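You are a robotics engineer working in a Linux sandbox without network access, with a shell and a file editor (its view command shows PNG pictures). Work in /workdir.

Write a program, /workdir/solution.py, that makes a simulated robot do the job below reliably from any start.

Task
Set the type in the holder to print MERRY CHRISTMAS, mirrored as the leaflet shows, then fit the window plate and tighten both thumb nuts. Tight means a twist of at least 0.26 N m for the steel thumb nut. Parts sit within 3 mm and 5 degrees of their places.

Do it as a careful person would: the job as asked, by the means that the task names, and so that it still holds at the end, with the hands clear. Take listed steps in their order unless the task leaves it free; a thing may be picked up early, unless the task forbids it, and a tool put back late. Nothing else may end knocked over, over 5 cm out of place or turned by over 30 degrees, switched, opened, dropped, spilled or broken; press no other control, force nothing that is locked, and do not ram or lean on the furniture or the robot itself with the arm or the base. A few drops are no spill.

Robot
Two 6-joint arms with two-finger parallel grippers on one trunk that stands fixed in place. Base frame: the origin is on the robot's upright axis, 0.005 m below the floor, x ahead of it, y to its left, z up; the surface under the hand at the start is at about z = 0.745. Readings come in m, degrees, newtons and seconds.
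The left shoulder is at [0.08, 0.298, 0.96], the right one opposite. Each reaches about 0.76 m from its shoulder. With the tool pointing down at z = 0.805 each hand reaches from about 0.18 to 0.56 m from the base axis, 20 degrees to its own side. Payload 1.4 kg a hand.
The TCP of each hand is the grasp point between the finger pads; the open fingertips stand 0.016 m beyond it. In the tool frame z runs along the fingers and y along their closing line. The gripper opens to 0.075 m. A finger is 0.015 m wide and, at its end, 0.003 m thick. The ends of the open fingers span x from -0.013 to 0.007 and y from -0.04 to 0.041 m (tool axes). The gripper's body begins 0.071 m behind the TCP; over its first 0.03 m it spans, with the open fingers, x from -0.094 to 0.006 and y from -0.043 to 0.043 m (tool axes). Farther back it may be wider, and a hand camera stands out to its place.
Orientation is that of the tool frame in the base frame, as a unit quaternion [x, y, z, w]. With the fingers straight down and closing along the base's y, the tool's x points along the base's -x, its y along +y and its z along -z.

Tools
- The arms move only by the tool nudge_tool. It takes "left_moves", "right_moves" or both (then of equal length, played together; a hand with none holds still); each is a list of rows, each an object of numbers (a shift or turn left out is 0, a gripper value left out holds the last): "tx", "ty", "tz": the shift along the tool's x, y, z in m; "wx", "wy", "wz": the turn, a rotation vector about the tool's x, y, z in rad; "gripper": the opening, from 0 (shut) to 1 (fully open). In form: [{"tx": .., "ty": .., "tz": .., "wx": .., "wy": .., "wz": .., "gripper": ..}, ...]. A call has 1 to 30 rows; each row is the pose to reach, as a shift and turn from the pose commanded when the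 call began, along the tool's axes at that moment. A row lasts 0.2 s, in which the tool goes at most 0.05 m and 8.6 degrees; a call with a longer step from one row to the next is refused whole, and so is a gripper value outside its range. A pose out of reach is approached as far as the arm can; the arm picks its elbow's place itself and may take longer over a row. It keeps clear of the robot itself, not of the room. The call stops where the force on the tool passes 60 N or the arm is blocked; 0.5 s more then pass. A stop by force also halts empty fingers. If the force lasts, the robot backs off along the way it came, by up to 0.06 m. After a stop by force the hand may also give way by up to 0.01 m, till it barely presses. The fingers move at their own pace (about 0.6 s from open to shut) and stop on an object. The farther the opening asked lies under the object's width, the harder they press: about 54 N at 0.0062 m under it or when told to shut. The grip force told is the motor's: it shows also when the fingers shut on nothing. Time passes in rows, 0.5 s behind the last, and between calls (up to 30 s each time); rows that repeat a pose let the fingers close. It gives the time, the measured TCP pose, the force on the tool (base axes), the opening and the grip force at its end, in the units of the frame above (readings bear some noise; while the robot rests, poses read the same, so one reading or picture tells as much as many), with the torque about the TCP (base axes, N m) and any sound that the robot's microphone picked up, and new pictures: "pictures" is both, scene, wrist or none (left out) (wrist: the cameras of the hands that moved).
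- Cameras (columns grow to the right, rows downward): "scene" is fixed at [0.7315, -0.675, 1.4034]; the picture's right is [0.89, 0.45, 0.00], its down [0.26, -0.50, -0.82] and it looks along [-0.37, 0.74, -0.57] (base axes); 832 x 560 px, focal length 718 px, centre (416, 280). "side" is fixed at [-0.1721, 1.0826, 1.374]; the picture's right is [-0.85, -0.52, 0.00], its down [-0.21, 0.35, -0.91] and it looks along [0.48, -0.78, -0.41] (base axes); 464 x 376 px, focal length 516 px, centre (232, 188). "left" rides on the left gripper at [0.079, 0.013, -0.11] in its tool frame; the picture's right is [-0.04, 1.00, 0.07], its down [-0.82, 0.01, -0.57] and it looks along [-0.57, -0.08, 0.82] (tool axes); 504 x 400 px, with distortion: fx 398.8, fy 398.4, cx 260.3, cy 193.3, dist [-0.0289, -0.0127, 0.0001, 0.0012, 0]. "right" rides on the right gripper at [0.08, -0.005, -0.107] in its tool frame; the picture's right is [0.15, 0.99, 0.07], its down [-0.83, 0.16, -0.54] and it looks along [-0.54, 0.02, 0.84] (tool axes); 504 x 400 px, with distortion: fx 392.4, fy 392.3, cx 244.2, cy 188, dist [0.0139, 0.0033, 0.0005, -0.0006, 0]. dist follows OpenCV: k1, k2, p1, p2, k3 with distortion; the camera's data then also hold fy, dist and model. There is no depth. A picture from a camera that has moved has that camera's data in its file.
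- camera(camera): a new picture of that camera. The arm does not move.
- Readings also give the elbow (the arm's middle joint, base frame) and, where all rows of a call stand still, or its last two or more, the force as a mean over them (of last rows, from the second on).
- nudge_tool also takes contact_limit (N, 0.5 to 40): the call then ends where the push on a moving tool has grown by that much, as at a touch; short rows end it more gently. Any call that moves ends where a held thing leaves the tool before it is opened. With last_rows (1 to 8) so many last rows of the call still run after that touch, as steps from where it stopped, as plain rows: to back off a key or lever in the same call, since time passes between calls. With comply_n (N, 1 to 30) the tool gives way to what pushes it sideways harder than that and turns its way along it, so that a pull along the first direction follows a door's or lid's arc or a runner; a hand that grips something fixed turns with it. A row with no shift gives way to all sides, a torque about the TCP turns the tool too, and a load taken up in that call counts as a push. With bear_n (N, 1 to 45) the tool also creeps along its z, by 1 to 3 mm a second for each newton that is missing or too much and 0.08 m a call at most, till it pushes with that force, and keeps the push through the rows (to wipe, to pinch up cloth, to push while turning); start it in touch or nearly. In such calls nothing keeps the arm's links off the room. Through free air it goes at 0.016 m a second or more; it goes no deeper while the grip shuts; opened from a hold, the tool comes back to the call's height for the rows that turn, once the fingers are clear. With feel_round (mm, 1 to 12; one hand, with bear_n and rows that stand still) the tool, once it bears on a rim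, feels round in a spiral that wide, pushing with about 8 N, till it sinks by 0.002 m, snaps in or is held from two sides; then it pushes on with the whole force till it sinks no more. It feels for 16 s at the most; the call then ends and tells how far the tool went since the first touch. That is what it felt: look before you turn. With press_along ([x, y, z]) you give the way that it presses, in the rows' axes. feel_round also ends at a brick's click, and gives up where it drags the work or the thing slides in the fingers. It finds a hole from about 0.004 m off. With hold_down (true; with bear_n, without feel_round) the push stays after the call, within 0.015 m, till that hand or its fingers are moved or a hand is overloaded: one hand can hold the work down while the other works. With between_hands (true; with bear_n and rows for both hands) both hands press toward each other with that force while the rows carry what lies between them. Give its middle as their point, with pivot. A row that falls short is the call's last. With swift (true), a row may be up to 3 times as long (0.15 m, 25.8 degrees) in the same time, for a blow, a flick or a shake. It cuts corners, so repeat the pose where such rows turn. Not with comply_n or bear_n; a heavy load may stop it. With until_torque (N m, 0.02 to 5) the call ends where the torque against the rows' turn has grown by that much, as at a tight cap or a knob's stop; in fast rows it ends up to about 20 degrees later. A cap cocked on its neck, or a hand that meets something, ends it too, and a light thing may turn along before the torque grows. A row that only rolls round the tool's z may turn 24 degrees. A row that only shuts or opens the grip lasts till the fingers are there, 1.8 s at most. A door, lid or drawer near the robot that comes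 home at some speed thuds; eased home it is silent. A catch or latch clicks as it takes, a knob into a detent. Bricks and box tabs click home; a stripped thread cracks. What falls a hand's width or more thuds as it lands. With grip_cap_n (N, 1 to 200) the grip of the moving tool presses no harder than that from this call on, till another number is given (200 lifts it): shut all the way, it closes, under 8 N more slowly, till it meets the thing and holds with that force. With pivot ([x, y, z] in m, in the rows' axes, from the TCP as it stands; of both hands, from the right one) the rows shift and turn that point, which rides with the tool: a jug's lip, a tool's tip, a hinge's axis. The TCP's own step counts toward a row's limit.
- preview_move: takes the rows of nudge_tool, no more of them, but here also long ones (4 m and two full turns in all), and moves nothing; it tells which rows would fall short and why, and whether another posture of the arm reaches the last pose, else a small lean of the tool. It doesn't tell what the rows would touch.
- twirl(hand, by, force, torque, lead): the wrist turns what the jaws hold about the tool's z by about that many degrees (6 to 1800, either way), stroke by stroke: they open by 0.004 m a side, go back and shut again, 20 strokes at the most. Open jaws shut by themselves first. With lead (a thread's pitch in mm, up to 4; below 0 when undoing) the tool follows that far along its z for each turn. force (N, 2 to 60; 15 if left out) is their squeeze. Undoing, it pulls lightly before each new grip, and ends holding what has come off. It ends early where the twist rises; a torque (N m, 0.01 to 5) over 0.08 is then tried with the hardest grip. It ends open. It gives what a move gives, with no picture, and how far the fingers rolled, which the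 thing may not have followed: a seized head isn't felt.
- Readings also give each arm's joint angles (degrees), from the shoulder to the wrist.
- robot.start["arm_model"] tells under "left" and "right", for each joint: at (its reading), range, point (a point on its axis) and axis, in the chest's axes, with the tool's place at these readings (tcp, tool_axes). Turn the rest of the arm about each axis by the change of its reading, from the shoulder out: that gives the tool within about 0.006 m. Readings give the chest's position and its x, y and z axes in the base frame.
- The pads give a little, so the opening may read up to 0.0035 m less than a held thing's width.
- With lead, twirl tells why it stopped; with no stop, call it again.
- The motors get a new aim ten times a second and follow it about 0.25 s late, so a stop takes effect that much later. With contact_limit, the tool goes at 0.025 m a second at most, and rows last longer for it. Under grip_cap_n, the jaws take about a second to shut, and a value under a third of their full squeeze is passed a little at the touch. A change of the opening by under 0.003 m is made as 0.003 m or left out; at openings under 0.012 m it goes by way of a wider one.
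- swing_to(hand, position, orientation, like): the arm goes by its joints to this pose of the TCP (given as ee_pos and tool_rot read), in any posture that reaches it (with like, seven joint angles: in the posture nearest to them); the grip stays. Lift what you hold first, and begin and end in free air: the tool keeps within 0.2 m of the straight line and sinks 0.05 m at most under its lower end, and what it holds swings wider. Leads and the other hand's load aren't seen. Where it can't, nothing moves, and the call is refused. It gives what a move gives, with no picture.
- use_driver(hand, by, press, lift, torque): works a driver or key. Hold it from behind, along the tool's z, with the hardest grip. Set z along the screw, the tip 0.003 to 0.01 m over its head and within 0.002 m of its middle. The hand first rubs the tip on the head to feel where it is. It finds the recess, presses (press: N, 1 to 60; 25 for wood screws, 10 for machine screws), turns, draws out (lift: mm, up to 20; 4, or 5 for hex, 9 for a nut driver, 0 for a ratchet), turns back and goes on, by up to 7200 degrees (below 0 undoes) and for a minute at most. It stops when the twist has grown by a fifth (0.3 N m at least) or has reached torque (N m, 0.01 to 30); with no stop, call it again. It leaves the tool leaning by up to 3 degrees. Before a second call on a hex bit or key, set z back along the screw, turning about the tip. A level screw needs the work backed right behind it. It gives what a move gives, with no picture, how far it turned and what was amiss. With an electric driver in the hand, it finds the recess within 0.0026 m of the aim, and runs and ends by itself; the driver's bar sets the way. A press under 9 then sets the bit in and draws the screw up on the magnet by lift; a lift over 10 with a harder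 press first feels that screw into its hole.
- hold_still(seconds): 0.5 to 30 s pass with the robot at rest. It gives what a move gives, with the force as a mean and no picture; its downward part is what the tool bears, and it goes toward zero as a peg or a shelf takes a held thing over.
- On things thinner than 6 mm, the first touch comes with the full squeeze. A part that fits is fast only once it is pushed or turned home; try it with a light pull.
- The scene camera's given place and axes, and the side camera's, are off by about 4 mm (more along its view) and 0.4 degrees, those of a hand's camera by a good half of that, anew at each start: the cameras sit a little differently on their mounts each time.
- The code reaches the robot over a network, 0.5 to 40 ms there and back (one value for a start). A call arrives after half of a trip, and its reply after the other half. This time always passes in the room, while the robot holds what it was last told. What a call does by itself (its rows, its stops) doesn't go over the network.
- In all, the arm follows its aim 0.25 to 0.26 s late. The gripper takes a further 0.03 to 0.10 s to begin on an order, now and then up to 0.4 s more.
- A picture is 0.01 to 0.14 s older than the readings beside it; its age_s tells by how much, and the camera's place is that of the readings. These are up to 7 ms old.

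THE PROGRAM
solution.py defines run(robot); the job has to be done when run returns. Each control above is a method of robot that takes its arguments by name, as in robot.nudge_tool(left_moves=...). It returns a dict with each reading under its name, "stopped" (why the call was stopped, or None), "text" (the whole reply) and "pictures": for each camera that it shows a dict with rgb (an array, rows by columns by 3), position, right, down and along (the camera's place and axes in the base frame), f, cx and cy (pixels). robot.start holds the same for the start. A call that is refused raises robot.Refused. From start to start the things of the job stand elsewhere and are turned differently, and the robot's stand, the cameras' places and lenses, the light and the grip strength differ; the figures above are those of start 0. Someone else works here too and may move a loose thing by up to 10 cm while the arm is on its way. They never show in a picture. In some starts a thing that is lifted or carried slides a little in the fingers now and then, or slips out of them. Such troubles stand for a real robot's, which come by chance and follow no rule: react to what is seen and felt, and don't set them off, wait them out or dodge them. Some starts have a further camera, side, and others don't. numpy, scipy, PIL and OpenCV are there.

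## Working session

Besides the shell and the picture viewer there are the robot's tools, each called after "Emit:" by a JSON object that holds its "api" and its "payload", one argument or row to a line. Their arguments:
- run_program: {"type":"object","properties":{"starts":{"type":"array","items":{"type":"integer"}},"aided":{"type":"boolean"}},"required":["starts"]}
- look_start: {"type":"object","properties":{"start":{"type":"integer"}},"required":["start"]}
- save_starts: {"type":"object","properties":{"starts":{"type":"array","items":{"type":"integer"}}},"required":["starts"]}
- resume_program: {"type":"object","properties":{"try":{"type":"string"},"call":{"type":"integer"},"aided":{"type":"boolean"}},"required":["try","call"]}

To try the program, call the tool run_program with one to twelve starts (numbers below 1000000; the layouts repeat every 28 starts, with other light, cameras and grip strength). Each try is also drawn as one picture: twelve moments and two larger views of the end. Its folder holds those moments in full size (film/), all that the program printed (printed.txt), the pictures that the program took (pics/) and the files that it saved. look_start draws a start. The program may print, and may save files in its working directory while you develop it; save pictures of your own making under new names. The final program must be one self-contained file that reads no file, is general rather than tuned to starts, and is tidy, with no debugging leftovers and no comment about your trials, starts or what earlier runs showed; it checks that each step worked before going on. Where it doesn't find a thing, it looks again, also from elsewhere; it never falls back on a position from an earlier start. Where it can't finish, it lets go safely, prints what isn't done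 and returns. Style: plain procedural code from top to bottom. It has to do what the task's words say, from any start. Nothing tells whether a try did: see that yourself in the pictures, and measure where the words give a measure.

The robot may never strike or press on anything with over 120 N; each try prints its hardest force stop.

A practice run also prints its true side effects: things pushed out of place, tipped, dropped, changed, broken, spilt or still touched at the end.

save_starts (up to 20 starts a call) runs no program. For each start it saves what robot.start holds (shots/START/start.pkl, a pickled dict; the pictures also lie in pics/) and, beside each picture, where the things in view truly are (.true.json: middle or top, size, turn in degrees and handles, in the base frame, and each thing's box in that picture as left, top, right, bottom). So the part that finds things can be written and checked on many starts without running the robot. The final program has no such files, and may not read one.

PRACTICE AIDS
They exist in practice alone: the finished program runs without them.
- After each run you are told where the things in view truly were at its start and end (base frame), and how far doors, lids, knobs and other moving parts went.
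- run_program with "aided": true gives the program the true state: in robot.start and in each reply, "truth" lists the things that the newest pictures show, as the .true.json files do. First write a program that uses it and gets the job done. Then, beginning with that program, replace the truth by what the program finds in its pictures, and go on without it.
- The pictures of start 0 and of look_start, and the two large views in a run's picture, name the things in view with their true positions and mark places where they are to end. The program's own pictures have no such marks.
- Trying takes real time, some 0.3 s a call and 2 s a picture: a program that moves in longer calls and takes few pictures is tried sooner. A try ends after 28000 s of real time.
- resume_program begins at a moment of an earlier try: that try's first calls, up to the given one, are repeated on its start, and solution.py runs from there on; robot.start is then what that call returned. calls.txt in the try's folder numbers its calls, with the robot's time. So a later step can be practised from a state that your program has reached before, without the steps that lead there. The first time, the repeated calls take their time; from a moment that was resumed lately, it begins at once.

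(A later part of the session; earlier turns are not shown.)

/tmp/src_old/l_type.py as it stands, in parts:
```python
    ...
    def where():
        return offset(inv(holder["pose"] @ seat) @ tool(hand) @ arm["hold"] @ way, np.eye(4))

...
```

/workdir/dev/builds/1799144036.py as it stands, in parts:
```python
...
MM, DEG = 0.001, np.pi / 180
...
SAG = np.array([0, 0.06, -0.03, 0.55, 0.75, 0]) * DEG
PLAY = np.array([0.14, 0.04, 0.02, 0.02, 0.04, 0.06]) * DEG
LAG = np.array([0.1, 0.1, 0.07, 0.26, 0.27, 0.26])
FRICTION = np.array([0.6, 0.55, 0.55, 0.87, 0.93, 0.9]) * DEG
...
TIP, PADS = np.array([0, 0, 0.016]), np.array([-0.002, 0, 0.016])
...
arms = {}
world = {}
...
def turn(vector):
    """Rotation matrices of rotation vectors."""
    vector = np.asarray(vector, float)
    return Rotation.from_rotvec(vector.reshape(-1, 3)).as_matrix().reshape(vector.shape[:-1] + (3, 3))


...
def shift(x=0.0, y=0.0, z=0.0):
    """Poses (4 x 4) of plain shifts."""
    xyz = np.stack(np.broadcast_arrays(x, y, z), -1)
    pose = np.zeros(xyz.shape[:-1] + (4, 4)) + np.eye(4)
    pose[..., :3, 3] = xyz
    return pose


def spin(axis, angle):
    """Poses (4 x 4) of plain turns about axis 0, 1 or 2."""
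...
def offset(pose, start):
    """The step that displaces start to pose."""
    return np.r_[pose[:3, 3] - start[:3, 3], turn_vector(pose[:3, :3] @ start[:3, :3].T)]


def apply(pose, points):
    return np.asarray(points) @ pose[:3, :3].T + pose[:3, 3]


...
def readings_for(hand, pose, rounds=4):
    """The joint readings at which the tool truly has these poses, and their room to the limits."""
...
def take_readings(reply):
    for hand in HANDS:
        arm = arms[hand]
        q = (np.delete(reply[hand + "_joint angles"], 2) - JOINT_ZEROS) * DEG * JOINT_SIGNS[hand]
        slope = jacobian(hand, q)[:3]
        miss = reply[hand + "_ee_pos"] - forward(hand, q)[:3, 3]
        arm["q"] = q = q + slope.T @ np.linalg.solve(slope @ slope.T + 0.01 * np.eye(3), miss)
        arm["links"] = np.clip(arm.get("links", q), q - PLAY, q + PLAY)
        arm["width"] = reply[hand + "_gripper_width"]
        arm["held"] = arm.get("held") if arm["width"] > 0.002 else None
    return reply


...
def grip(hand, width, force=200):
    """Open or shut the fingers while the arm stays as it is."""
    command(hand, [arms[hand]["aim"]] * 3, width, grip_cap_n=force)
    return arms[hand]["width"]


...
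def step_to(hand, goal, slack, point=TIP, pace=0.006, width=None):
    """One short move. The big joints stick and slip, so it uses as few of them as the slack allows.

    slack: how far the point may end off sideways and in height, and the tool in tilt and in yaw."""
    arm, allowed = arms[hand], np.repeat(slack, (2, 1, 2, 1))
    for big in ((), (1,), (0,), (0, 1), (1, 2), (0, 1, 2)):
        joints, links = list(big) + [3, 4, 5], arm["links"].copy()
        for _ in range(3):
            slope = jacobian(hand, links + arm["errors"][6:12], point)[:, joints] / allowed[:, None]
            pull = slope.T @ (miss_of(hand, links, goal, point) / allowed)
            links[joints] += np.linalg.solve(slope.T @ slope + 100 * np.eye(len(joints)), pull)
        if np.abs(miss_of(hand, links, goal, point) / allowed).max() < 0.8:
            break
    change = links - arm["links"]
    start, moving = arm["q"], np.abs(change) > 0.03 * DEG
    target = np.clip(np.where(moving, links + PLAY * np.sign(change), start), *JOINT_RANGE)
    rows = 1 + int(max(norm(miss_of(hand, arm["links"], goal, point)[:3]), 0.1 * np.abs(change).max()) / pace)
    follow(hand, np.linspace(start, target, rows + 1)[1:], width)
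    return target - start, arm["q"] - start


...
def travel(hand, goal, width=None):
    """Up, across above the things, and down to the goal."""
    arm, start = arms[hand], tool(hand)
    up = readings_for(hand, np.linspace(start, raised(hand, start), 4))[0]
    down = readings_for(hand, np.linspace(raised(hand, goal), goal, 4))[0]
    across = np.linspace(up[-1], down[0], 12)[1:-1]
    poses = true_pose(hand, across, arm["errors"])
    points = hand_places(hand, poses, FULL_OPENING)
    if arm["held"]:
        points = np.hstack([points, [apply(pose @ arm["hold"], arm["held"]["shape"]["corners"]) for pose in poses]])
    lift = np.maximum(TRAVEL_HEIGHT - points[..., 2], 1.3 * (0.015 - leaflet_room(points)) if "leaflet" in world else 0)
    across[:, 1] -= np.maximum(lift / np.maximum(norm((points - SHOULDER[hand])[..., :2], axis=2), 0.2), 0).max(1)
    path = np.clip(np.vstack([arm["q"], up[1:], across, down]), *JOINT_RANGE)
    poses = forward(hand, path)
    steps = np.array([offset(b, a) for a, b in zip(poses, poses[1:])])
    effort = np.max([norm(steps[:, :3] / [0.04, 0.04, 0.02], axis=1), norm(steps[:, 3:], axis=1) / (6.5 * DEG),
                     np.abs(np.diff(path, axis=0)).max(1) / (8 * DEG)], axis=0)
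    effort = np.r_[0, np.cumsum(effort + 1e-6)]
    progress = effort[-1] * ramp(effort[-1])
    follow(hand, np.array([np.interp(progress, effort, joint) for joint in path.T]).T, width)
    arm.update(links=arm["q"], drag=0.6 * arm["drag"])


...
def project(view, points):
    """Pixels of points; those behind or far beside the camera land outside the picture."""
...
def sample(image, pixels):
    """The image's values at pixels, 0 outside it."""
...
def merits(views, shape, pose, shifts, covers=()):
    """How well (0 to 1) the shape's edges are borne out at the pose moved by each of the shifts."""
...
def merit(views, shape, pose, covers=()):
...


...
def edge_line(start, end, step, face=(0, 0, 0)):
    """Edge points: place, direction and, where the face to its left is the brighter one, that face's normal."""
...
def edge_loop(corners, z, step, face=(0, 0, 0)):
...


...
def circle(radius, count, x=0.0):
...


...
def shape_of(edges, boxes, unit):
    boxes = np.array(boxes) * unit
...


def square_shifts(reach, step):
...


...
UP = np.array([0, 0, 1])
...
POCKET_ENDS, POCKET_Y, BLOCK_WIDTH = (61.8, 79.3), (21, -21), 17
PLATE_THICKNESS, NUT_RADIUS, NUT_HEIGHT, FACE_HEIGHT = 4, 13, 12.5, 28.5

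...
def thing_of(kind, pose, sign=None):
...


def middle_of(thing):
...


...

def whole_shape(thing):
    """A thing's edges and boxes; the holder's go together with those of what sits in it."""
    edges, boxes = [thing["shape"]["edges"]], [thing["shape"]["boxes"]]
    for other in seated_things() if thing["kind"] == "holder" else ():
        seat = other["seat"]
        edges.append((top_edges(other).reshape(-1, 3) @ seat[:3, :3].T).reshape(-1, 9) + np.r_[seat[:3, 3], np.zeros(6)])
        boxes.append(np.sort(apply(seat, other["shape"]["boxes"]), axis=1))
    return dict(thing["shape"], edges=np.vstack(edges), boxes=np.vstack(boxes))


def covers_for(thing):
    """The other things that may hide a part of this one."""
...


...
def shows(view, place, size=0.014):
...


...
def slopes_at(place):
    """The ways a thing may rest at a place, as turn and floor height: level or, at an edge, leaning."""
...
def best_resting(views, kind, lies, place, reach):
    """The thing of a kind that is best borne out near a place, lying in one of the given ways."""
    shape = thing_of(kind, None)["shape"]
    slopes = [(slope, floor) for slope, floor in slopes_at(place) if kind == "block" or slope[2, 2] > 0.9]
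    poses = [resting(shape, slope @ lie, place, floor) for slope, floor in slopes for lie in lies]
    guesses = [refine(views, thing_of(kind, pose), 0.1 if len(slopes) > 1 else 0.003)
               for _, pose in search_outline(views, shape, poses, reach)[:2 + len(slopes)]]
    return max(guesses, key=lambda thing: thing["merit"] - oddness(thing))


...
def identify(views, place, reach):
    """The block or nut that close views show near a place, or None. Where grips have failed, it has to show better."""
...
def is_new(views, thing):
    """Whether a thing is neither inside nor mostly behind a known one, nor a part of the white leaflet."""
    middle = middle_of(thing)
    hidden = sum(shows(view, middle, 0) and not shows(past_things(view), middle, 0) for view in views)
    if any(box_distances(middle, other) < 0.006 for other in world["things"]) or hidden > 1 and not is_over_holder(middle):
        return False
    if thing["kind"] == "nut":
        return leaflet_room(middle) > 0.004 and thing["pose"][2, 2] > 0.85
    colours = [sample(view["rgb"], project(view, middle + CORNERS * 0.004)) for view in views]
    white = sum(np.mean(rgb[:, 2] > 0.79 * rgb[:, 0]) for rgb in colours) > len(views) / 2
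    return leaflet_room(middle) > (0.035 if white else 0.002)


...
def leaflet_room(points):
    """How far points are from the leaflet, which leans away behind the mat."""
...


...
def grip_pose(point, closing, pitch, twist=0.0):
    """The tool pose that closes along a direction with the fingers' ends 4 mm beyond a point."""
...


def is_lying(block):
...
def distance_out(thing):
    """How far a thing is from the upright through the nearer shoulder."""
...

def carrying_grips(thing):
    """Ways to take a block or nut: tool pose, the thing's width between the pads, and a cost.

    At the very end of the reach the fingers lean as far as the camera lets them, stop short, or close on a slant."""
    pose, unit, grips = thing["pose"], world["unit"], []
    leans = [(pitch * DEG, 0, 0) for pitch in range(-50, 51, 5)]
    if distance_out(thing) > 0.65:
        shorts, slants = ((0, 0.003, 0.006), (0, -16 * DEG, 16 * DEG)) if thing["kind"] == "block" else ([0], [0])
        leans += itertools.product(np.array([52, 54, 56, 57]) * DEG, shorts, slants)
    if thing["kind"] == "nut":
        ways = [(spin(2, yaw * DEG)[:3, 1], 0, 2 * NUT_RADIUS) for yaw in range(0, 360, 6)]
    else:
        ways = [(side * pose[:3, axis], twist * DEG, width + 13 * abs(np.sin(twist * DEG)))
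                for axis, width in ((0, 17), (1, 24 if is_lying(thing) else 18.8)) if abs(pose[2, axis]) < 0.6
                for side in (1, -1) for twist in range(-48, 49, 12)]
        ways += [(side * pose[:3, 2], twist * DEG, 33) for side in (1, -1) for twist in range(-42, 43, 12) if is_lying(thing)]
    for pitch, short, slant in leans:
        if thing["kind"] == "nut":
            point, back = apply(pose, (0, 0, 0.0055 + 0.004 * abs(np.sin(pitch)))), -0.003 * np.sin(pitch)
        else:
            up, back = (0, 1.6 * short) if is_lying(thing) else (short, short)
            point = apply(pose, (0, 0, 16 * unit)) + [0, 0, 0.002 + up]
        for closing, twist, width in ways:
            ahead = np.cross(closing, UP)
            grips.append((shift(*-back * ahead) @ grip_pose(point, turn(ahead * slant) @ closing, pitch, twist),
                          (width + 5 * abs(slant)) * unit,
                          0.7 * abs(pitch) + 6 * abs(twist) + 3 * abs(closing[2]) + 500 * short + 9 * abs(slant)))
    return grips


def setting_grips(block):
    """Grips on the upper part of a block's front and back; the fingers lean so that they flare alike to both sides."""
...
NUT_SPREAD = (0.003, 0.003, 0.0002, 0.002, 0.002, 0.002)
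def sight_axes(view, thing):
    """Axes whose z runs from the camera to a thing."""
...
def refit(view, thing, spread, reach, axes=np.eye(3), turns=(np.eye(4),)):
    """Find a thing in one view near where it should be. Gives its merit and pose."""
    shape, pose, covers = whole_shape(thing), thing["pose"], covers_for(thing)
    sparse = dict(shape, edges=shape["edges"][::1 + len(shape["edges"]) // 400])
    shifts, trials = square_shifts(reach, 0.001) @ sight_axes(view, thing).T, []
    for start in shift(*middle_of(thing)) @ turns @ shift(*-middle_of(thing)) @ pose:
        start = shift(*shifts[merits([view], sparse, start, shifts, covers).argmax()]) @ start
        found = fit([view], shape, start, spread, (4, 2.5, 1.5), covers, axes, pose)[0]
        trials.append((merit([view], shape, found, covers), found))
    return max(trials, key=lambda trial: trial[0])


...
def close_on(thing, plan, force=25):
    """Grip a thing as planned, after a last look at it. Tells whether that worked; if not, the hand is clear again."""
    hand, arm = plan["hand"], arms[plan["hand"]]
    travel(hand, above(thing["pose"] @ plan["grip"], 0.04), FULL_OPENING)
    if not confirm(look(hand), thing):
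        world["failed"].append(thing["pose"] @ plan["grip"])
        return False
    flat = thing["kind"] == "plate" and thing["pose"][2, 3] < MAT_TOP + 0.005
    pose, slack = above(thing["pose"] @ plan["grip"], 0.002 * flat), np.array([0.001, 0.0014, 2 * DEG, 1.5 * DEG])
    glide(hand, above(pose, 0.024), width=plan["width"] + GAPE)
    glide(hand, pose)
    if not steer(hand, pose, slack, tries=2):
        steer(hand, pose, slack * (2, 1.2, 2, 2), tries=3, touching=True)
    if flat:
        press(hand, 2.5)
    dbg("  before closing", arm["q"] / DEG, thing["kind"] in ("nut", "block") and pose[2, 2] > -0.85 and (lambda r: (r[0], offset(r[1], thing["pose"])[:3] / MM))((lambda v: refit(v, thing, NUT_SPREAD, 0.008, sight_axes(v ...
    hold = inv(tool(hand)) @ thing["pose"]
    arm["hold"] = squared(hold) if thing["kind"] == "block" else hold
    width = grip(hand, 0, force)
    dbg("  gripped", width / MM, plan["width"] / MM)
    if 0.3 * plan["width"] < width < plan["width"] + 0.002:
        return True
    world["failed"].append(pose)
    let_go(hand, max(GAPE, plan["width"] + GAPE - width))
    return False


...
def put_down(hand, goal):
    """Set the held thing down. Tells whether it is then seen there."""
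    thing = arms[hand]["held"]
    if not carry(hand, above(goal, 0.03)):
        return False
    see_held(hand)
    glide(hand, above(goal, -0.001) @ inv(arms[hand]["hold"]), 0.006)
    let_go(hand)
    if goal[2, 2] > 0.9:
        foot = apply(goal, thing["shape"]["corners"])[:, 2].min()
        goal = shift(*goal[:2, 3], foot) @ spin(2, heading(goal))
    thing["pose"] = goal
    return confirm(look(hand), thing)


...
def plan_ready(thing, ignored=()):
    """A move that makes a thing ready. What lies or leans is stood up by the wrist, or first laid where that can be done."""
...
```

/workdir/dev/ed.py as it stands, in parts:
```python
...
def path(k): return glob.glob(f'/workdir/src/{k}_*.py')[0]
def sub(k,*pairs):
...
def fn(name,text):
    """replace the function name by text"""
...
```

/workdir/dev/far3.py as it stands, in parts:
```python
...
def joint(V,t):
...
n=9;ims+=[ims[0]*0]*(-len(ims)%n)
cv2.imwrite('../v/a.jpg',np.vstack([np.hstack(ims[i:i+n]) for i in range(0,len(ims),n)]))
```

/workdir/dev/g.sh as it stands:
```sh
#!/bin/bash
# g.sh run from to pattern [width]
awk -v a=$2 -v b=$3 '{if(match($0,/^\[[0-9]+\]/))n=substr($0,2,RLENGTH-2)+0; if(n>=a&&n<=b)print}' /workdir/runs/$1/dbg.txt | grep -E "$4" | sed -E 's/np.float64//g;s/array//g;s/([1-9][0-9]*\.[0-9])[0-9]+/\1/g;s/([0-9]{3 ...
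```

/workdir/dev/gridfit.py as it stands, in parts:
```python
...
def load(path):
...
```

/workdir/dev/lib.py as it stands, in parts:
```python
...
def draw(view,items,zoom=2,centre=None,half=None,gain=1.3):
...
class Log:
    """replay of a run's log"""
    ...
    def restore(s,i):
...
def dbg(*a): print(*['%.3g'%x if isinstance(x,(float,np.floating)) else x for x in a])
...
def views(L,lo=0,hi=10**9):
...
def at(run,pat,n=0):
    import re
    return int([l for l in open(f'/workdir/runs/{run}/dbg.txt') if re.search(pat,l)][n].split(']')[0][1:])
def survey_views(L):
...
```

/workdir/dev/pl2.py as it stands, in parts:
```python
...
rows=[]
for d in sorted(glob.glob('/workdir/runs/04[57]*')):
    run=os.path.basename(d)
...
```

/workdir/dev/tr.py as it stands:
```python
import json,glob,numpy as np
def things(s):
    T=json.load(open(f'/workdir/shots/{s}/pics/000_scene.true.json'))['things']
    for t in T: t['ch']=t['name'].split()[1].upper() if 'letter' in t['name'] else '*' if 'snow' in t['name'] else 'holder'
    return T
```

View /workdir/v/a.jpg

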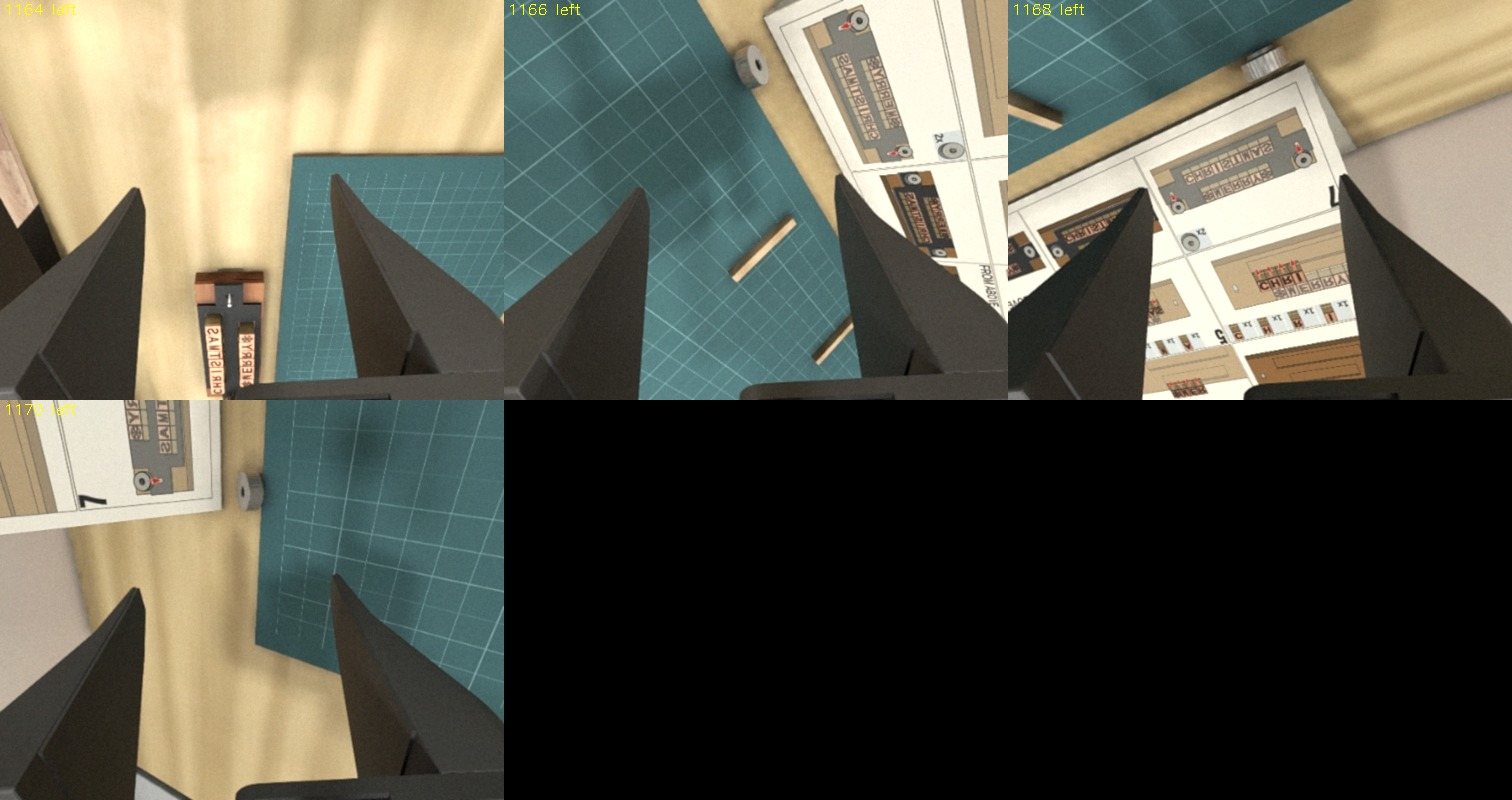

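```bash
cd /workdir/dev; cat ed.py; python - <<'E'
from ed import *
sub('a','PLAY = np.array([0.14, 0.04, 0.02, 0.02, 0.04, 0.06]) * DEG\n','PLAY = np.array([0.14, 0, 0, 0, 0, 0]) * DEG\n')
sub('c','''        arm["q"] = q = q + slope.T @ np.linalg.solve(slope @ slope.T + 0.01 * np.eye(3), miss)
        arm["links"] = np.clip(arm.get("links", q), q - PLAY, q + PLAY)
''','''        arm["q"] = arm["links"] = q + slope.T @ np.linalg.solve(slope @ slope.T + 0.01 * np.eye(3), miss)
''','np.where(moving, links + PLAY * np.sign(change), start)','np.where(moving, links, start)',
'''    arm.update(links=arm["q"], drag=0.6 * arm["drag"])''','''    arm.update(links=arm["q"] + PLAY * np.tanh((path[-1] - path[0]) / (5 * DEG)), drag=0.6 * arm["drag"])''',
'"""Up, across above the things, and down to the goal."""','"""Up, across above the things, and down to the goal. The arm coasts on through the play of its first joint."""')
sub('g','''    slopes = [(slope, floor) for slope, floor in slopes_at(place) if kind == "block" or slope[2, 2] > 0.9]
''','','    shape = thing_of(kind, None)["shape"]\n','    shape, slopes = thing_of(kind, None)["shape"], slopes_at(place)\n','thing["pose"][2, 2] > 0.85','thing["pose"][2, 2] > 0.66')
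E
cat > n1.py <<'E'
from lib import *
import lib,re;lib.dbg=lambda *a:0
ims=[]
for d in sorted(glob.glob('/workdir/runs/04[57]*')):
    run=os.path.basename(d);L=None;seen=[]
    for l in open(d+'/dbg.txt'):
        m=re.match(r'\[(\d+)\] +inspected \[(.*?)\] (\S+)',l)
        if not m: continue
        c=int(m[1]);p=np.array(m[2].split(),float)*MM
        if any(norm(p-s)<0.012 for s in seen): continue
        seen.append(p)
        try: L=L or Log(run)
        except Exception: break
        L.restore(max([s for s in L.state if s<=c],default=min(L.state)))
        if len(slopes_at(p))==1: continue
        world['things']=[t for t in world['things'] if t['kind'] not in('block','nut') or norm(middle_of(t)-p)>0.03]
        V=list(views(L,c-12,c))[-3:]
        n=best_resting(V,'nut',[np.eye(4)],p,0.028)
        if n['merit']>0.36:
            print(len(ims),run[4:],c,m[3],'%.2f'%n['merit'],(middle_of(n)/MM).round(),'tilt %.0f'%(np.arccos(n['pose'][2,2].clip(-1,1))/DEG),is_new(V,n),np.array([merit([v],n['shape'],n['pose']) for v in V]))
            im=np.vstack([draw(v,[(n['shape'],n['pose'])],1.3,middle_of(n),40) for v in V]);cv2.putText(im,str(len(ims)),(2,14),0,.5,(0,255,255));ims.append(im)
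k=15;ims+=[ims[0]*0]*(-len(ims)%k)
cv2.imwrite('../v/a.jpg',np.vstack([np.hstack(ims[i:i+k]) for i in range(0,len(ims),k)]))
E
time python n1.py
```

```text
import glob,re
def path(k): return glob.glob(f'/workdir/src/{k}_*.py')[0]
def sub(k,*pairs):
    s=open(path(k)).read()
    for a,b in zip(pairs[::2],pairs[1::2]):
        assert a in s,(k,a);s=s.replace(a,b)
    open(path(k),'w').write(s)
def fn(name,text):
    """replace the function name by text"""
    for p in glob.glob('/workdir/src/*.py'):
        s=open(p).read();m=re.search(r'^def %s\(.*?\n\n\n'%name,s,flags=re.M|re.S)
        if m: open(p,'w').write(s[:m.start()]+(text.strip('\n')+'\n\n\n' if text else '')+s[m.end():]);return
    raise KeyError(name)
0 start103 110 ('nut', 0.74 [ 697. -156.  754.] tilt 1 True [0.49 0.47 0.62]
1 start106 131 ('nut', 0.73 [ 740. -354.  755.] tilt 0 True [0.47 0.47 0.72]
2 start109 107 ('block', 0.37 [372. 187. 746.] tilt 6 True [0.25 0.3  0.11]
3 start109 137 ('block', 0.40 [330. -68. 751.] tilt 29 False [0.28 0.26 0.24]
4 start109 155 ('block', 0.38 [ 665. -305.  752.] tilt 43 True [0.46 0.26 0.23]
5 start109 168 None 0.42 [ 357. -467.  755.] tilt 7 True [0.32 0.37 0.2 ]
6 start109 182 None 0.42 [376. 190. 746.] tilt 7 False [0.19 0.36 0.32]
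7 start109 199 None 0.51 [707.  -3. 750.] tilt 50 False [0.32 0.63 0.38]
8 start110 146 None 0.41 [ 320. -344.  745.] tilt 1 True [0.38 0.26 0.16]
9 start110 176 None 0.60 [762. 130. 750.] tilt 52 False [0.15 0.56 0.44]
10 start111 115 ('block', 0.37 [ 703. -246.  747.] tilt 2 True [0.33 0.31 0.28]
11 start111 131 None 0.76 [689. 192. 753.] tilt 37 True [0.44 0.44 0.58]
12 start111 140 None 0.40 [ 688. -198.  754.] tilt 43 True [0.23 0.2  0.69]
13 start111 153 None 0.42 [ 382. -296.  754.] tilt 4 False [0.29 0.41 0.34]
14 start111 296 None 0.38 [710.  98. 752.] tilt 43 True [0.26 0.33 0.17]
15 start111 304 ('block', 0.38 [423.  56. 754.] tilt 8 True [0.14 0.36 0.2 ]
16 start111 1203 ('nut', 0.84 [697. 187. 747.] tilt 12 True [0.82 0.76 0.77]
17 start87 116 ('block', 0.38 [ 733. -133.  750.] tilt 22 True [0.54 0.26 0.18]
18 start87 168 None 0.40 [ 846. -216.  752.] tilt 44 True [0.33 0.19 0.24]
19 start94 113 ('nut', 0.78 [715. -83. 755.] tilt 1 True [0.68 0.77 0.38]
20 start94 129 None 0.41 [ 468. -253.  752.] tilt 4 False [0.35 0.21 0.19]
21 start94 135 None 0.59 [ 752. -110.  751.] tilt 51 False [0.51 0.14 0.3 ]
22 start96 165 None 0.54 [752. 114. 751.] tilt 47 True [0.12 0.46 0.45]
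23 start98 134 ('block', 0.38 [703. -18. 750.] tilt 25 True [0.17 0.4  0.27]
24 start108 128 ('nut', 0.78 [725. 115. 754.] tilt 2 True [0.3  0.31 0.26]
25 start84 117 ('nut', 0.71 [741. -84. 754.] tilt 1 True [0.5  0.26 0.51]
26 start84 1427 ('nut', 0.71 [760. -86. 747.] tilt 20 True [0.72 0.54 0.55]
27 start85 170 None 0.40 [ 813. -227.  750.] tilt 24 True [0.66 0.17 0.24]
28 start87 137 ('block', 0.38 [ 737. -132.  749.] tilt 22 True [0.4  0.3  0.19]
29 start90 114 ('block', 0.40 [ 415. -122.  754.] tilt 3 True [0.3  0.18 0.34]
30 start90 127 None 0.67 [726. 136. 753.] tilt 41 True [0.33 0.47 0.63]
31 start90 244 ('block', 0.42 [401. 241. 746.] tilt 8 True [0.26 0.29 0.37]
32 start91 110 ('nut', 0.85 [672.  94. 754.] tilt 0 True [0.49 0.27 0.39]
33 start91 146 None 0.37 [388. 268. 745.] tilt 4 False [0.35 0.27 0.1 ]
34 start99 107 ('block', 0.38 [650. 334. 750.] tilt 29 True [0.27 0.2  0.36]
real	0m16.927s
user	0m16.481s
sys	0m0.264s
```

View /workdir/v/a.jpg

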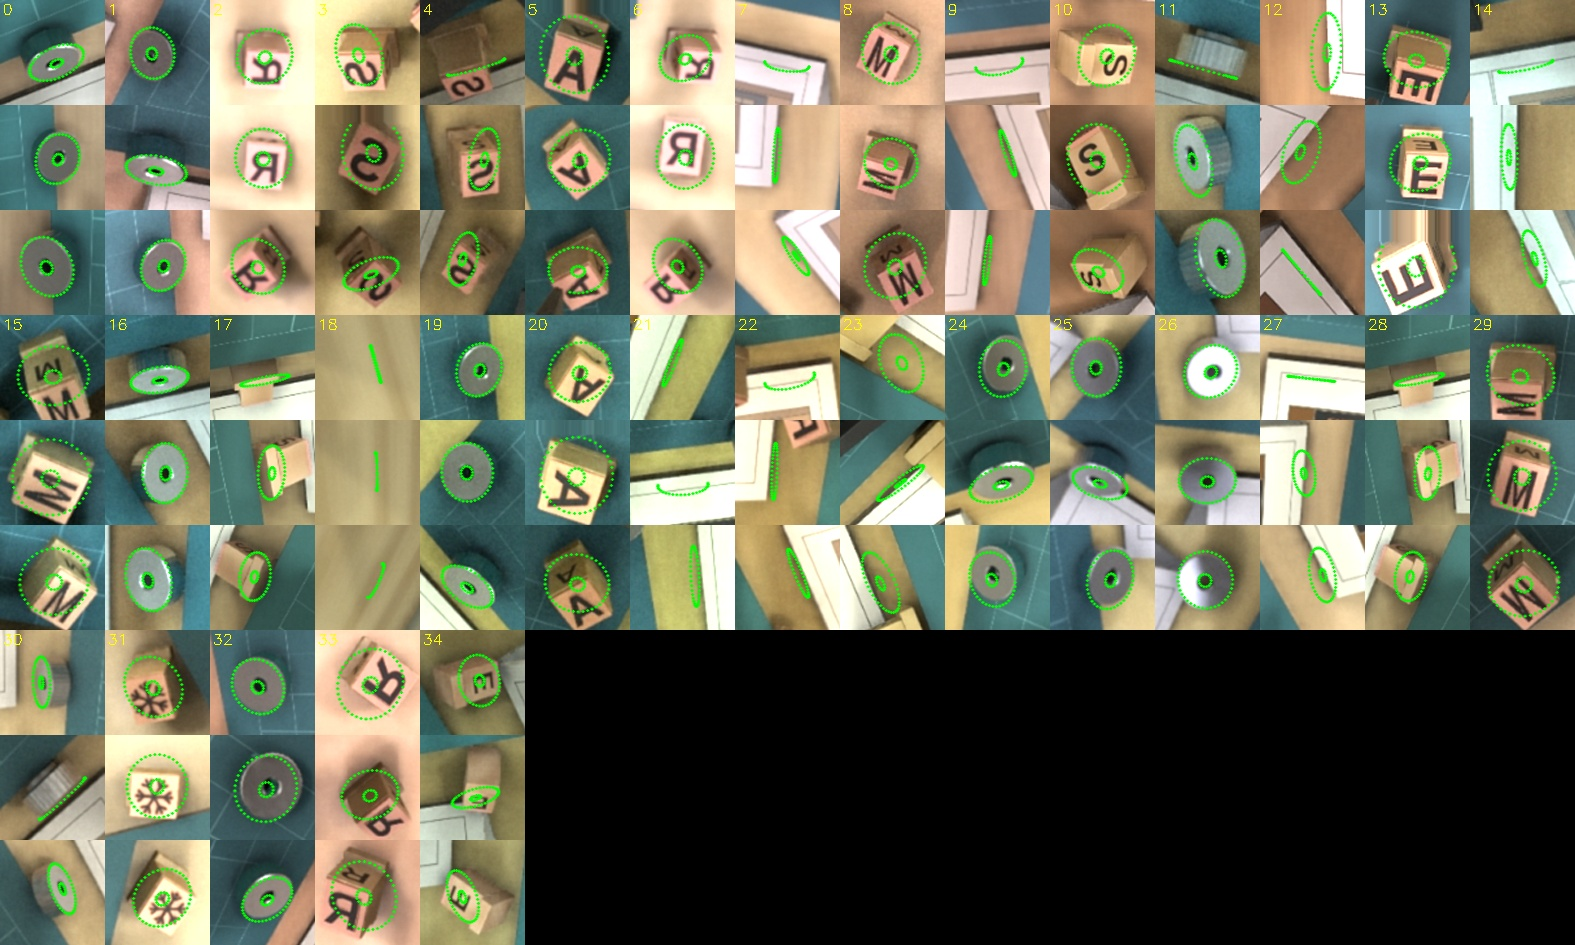

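```bash
cd /workdir/dev; python - <<'E'
s=open('n1.py').read()
s=s.replace("is_new(V,n),np.array([merit([v],n['shape'],n['pose']) for v in V]))","'%.2f %.2f'%hole(V,n))").replace("ims=[]\n","""ims=[]
def hole(V,n):
    v=max(V,key=lambda v:-sight_axes(v,n)[:,2]@n['pose'][:3,2]*shows(v,middle_of(n),0.004))
    e=n['shape']['edges'];sh=dict(n['shape'],edges=e[e[:,8]>0])
    a=max(merits([w],sh,n['pose'],square_shifts(0.004,0.0005)).max() for w in V)
    g=lambda r:sample(v['rgb'],project(v,apply(n['pose'],edge_loop(circle(r,12),NUT_HEIGHT,9)[:,:3]*world['unit']))).mean(1)
    return a,min(g(1).min(),g(2.5).min())/np.median(g(8))
""",1)
open('n1.py','w').write(s)
E
python n1.py | awk '{print $1,$4,$5,$(NF-1),$NF}' | paste - - -; ./g.sh 045_start111 1183 1204 . ; python pics.py 045_start111 ../v/a.jpg 3 1 1183-1198
```

```text
0 ('nut', 0.74 0.84 0.18	1 ('nut', 0.73 0.84 0.17	2 ('block', 0.37 0.50 0.35
3 ('block', 0.40 0.50 0.24	4 ('block', 0.38 0.58 0.33	5 None 0.42 0.56 0.32
6 None 0.42 0.52 0.43	7 None 0.51 0.45 0.90	8 None 0.41 0.45 0.37
9 None 0.60 0.00 0.90	10 ('block', 0.37 0.54 0.28	11 None 0.76 0.83 0.11
12 None 0.40 0.51 0.71	13 None 0.42 0.41 0.49	14 None 0.38 0.49 0.72
15 ('block', 0.38 0.38 1.03	16 ('nut', 0.84 0.83 0.14	17 ('block', 0.38 0.27 0.88
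18 None 0.40 0.00 0.99	19 ('nut', 0.78 0.85 0.04	20 None 0.41 0.44 0.99
21 None 0.59 0.00 0.94	22 None 0.54 0.00 0.94	23 ('block', 0.38 0.51 1.10
24 ('nut', 0.78 0.81 0.17	25 ('nut', 0.71 0.82 0.19	26 ('nut', 0.71 0.82 0.35
27 None 0.40 0.42 0.75	28 ('block', 0.38 0.30 0.80	29 ('block', 0.40 0.39 0.32
30 None 0.67 0.84 0.22	31 ('block', 0.42 0.51 0.51	32 ('nut', 0.85 0.83 0.01
33 None 0.37 0.43 0.41	34 ('block', 0.38 0.43 0.30	
[1183] nut 0.53
[1183] inspected [684 192 760] ('nut', None, (0.53), ([693, 191, 750]), (26.5))
[1183] busy [0.13 0.12 0.1 0.08]
[1183] TAKE nut None [693 191 750] left 4.6 to [298 -197 745] lean 45
[1185] confirm nut 0.74 [1.6 7.1 0.16 0.04 -0.01 -0.02]
[1187] steer [-2.7 1.4 -6.5 0.15 0.91 -0.03]
[1188] steer [-2.8 1.3 -6.1 0.04 1.0 0.1]
[1189] steer [-2.8 1.2 -6.0 0.03 1.0 0.08]
[1189] steer [-2.8 1.2 -6.0 0.03 1.0 0.08]
[1190] steer [-2.8 1.2 -6.0 0.02 1.0 0.08]
[1191] steer [-2.9 0.96 -6.0 -0.04 1.0 0.02]
[1192] steer [-2.9 0.95 -5.8 -0.04 1.0 0.02]
[1193] before closing [-9.6 69.5 -33.9 -82.7 0.3 -0.8] ((0.31), ([0.24, -5.9, 6.0]))
[1194] gripped 0 27.1
[1196] again
[1203] nut 0.84
[1203] inspected [695 198 760] ('nut', None, (0.84), ([697, 186, 746]), (12.2))
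[1203] MARK shunted
[1203] TAKE nut None [697 186 746] left 1.4 to [320 260 740] lean 40
```

View /workdir/v/a.jpg

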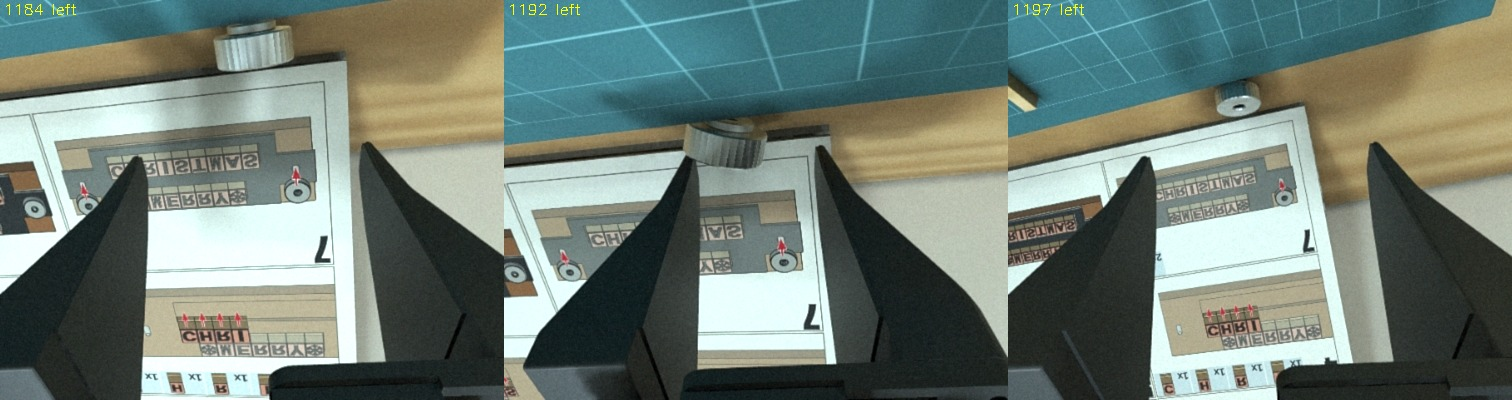

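```bash
cd /workdir/dev; python - <<'E'
from ed import *
sub('e','''def whole_shape(thing):''','''def nut_outline(view, nut):
    """A nut's shape for a view: where its top hardly shows, its sides and its lower rim count as well."""
    eye, shape = apply(inv(nut["pose"]), view["pose"][:3, 3]), nut["shape"]
    x, y = NUT_RADIUS * eye[:2] / norm(eye[:2])
    sides = [edge_line((s * y, -s * x, COLLAR_HEIGHT), (s * y, -s * x, NUT_HEIGHT), 0.5) for s in (1, -1)]
    more = shape_of(sides + [edge_loop(circle(NUT_RADIUS, 40), COLLAR_HEIGHT, 9)], shape["boxes"], world["unit"])
    return shape if eye[2] > 0.4 * norm(eye) else dict(shape, edges=np.vstack([shape["edges"], more["edges"]]))


def whole_shape(thing):''','PLATE_THICKNESS, NUT_RADIUS, NUT_HEIGHT, FACE_HEIGHT = 4, 13, 12.5, 28.5','PLATE_THICKNESS, NUT_RADIUS, NUT_HEIGHT, COLLAR_HEIGHT, FACE_HEIGHT = 4, 13, 12.5, 2.5, 28.5')
sub('j','''    shape, pose, covers = whole_shape(thing), thing["pose"], covers_for(thing)
''','''    shape = nut_outline(view, thing) if thing["kind"] == "nut" else whole_shape(thing)
    pose, covers = thing["pose"], covers_for(thing)
''','    if goal[2, 2] > 0.9:','    if goal[2, 2] > 0.9 or thing["kind"] == "nut":',
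'''    width = grip(hand, 0, force)
''','''    if distance_out(thing) > 0.65:
        grip(hand, 0, 6)
    width = grip(hand, 0, force)
''')
sub('g','''    """Whether a thing is neither inside nor mostly behind a known one, nor a part of the white leaflet."""''','''    """Whether a thing is neither inside nor mostly behind a known one, nor a part of the white leaflet.

    A nut has to show its dark hole."""''','''        return leaflet_room(middle) > 0.004 and thing["pose"][2, 2] > 0.66
''','''        hole = dict(thing["shape"], edges=thing["shape"]["edges"][thing["shape"]["edges"][:, 8] > 0])
        shown = max(merits([view], hole, thing["pose"], square_shifts(0.004, 0.0005)).max() for view in views)
        return leaflet_room(middle) > 0.004 and shown > 0.68
''')
fn('carrying_grips','''
def carrying_grips(thing):
    """Ways to take a block or nut: tool pose, the thing's width between the pads, and a cost.

    Far out the fingers go well past the thing, so as not to squeeze it away. At the very end of the reach they
    lean as far as the camera lets them, stop short, or close on a slant."""
    pose, unit, nut, grips = thing["pose"], world["unit"], thing["kind"] == "nut", []
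    leans = [(pitch * DEG, 0, 0) for pitch in range(-50, 51, 5)]
    if distance_out(thing) > 0.65:
        shorts, slants = ((-0.003, 0), [0]) if nut else ((-0.003, 0, 0.003, 0.006), (0, -16 * DEG, 16 * DEG))
        leans += itertools.product(np.array([46, 49, 52, 54, 56, 57]) * DEG, shorts, slants)
    if nut:
        ways = [(spin(2, yaw * DEG)[:3, 1], 0, 2 * NUT_RADIUS) for yaw in range(0, 360, 6)]
    else:
        ways = [(side * pose[:3, axis], twist * DEG, width + 13 * abs(np.sin(twist * DEG)))
                for axis, width in ((0, 17), (1, 24 if is_lying(thing) else 18.8)) if abs(pose[2, axis]) < 0.6
                for side in (1, -1) for twist in range(-48, 49, 12)]
        ways += [(side * pose[:3, 2], twist * DEG, 33) for side in (1, -1) for twist in range(-42, 43, 12) if is_lying(thing)]
    for pitch, short, slant in leans:
        if nut:
            point, back = apply(pose, (0, 0, 0.0055 + 0.004 * abs(np.sin(pitch)))), short - 0.003 * np.sin(pitch)
        else:
            up, back = (0, 1.6 * short) if is_lying(thing) else (max(short, 0), short)
            point = apply(pose, (0, 0, 16 * unit)) + [0, 0, 0.002 + up]
        for closing, twist, width in ways:
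            ahead, askew = np.cross(closing, UP), abs(closing @ (pose[:3, 2] if nut else UP))
            grips.append((shift(*-back * ahead) @ grip_pose(point, turn(ahead * slant) @ closing, pitch, twist),
                          (width + 5 * abs(slant)) * unit,
                          0.7 * abs(pitch) + 6 * abs(twist) + 3 * askew + 500 * short + 9 * abs(slant)))
    return grips
''')
E
cat > far5.py <<'E'
from lib import *
import lib;lib.dbg=lambda *a:0
def show(t):
    t0=time.time();p=plan_ready(t)
    if not p: return 'none'
    g=t['pose']@p['grip'];a=g[:3,2]*[1,1,0];a/=norm(a)
    return 'cost %.1f lean %.0f w %.1f past %.1f elbow %.0f t %.0f'%(p['cost'],np.arccos(-g[2,2])/DEG,p['width']/MM,(apply(g,TIP)-middle_of(t))@a/MM,readings_for(p['hand'],g)[0][2]/DEG,time.time()-t0)
for blob in pickle.load(open('/tmp/far2.pkl','rb')):
    run,c,hand,lean,g,k,V,a,w=pickle.loads(blob);arms.update(a);world.update(w);t=world['things'][k]
    if distance_out(t)<0.65 or not run.startswith('04'): continue
    s=''
    if t['kind']=='nut':
        for v in V: sc,P=refit(v,t,NUT_SPREAD,0.01,sight_axes(v,t));s+=' %.2f %s'%(sc,(offset(P,t['pose'])[:3]/MM).round(1))
    print(run[4:],t['kind'],t['sign'],'%.3f'%distance_out(t),lean,g[1],show(t),s)
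for run,c,p in (('047_start90',1171,(.72,.132,.76)),('045_start111',1183,(.684,.192,.76))):
    L=Log(run);L.restore(max(s for s in L.state if s<=c));V=list(views(L,c-12,c))[-3:];t=identify(V,np.array(p),0.028);world['things'].append(t)
    print(run,t['kind'],t['merit'],show(t))
v=list(views(L,1184,1185))[0];sc,P=refit(v,t,NUT_SPREAD,0.01,sight_axes(v,t));print(sc,offset(P,t['pose'])/MM)
cv2.imwrite('../v/a.jpg',draw(v,[(nut_outline(v,t),P)],3,middle_of(t),70))
E
python far5.py; for d in ../runs/04[57]*; do awk '/TAKE nut/{n=-1} /sinks/{n++} /MARK nut/{printf "%d ",n}' $d/dbg.txt; done
```

```text
start101 nut None 0.680 50.0 25.6 cost -0.6 lean 49 w 25.6 past 8.3 elbow -45 t 0  0.43 [ 0.4 -4.4 -0.4] 0.55 [-0.6  3.8 -0.8]
start103 nut None 0.653 45.0 24.8 cost -0.7 lean 46 w 24.8 past 8.1 elbow -35 t 0  0.73 [ 1.1 -3.3 -0.5] 0.40 [ 5.6 -7.6  9.9]
start106 nut None 0.682 50.0 26 cost -0.3 lean 49 w 26.0 past 8.3 elbow -55 t 0  0.43 [ 0.2 -4.3  1.1] 0.54 [0.4 1.  1.6]
start110 block I 0.658 50.0 15.7 cost -0.5 lean 49 w 15.7 past 6.0 elbow -45 t 0 
start94 nut None 0.690 52.0 27.2 cost -0.2 lean 52 w 27.2 past 8.5 elbow -46 t 0  0.45 [ 0.6 -2.1 -0.6] 0.60 [-2.1  5.4 -0.9]
start96 block R 0.697 57.0 19.3 cost 2.9 lean 56 w 21.8 past 6.1 elbow -52 t 0 
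start98 block None 0.712 57.0 22.8 cost 9.1 lean 57 w 22.8 past 2.0 elbow -67 t 0 
start108 block * 0.711 57.0 25.4 cost 2.6 lean 57 w 25.4 past 6.1 elbow -48 t 0 
start84 block A 0.668 45.0 18 cost -0.6 lean 46 w 18.0 past 5.9 elbow -45 t 0 
start84 block None 0.662 52.0 16.3 cost 6.4 lean 52 w 16.3 past 5.1 elbow -41 t 1 
start84 nut None 0.714 56.0 24.9 cost 1.2 lean 56 w 24.9 past 8.8 elbow -58 t 0  0.43 [ 3.  -7.2  0.1] 0.46 [-0.3  0.5 -1. ]
start87 block None 0.707 54.0 23.8 cost 4.7 lean 54 w 23.8 past 5.3 elbow -69 t 1 
start87 block None 0.707 53.7 25.2 cost 7.1 lean 54 w 25.2 past 0.6 elbow -69 t 1 
start89 nut None 0.687 50.0 26.9 cost -0.4 lean 52 w 26.9 past 8.5 elbow -42 t 0  0.70 [ 1.1 -2.2  1.3] 0.53 [-1.3  5.2  1. ]
start93 block E 0.672 50.0 18.2 cost -0.2 lean 49 w 18.2 past 6.0 elbow -52 t 0 
047_start90 nut 0.685475009935117 cost 3.8 lean 52 w 26.3 past 10.0 elbow -55 t 0
045_start111 nut 0.7928078115530399 cost 4.7 lean 40 w 27.1 past 5.4 elbow -46 t 0
0.5956111731423698 [-1.58  1.61 -4.18 -0.16  0.35  0.1 ]
1 1 2 1 -1 1 1 1 3 2 1 2 5 4 1 1 11 1 3 1 8 6 2 1 1 2 1 11 1 2 4 1 2 1 
```

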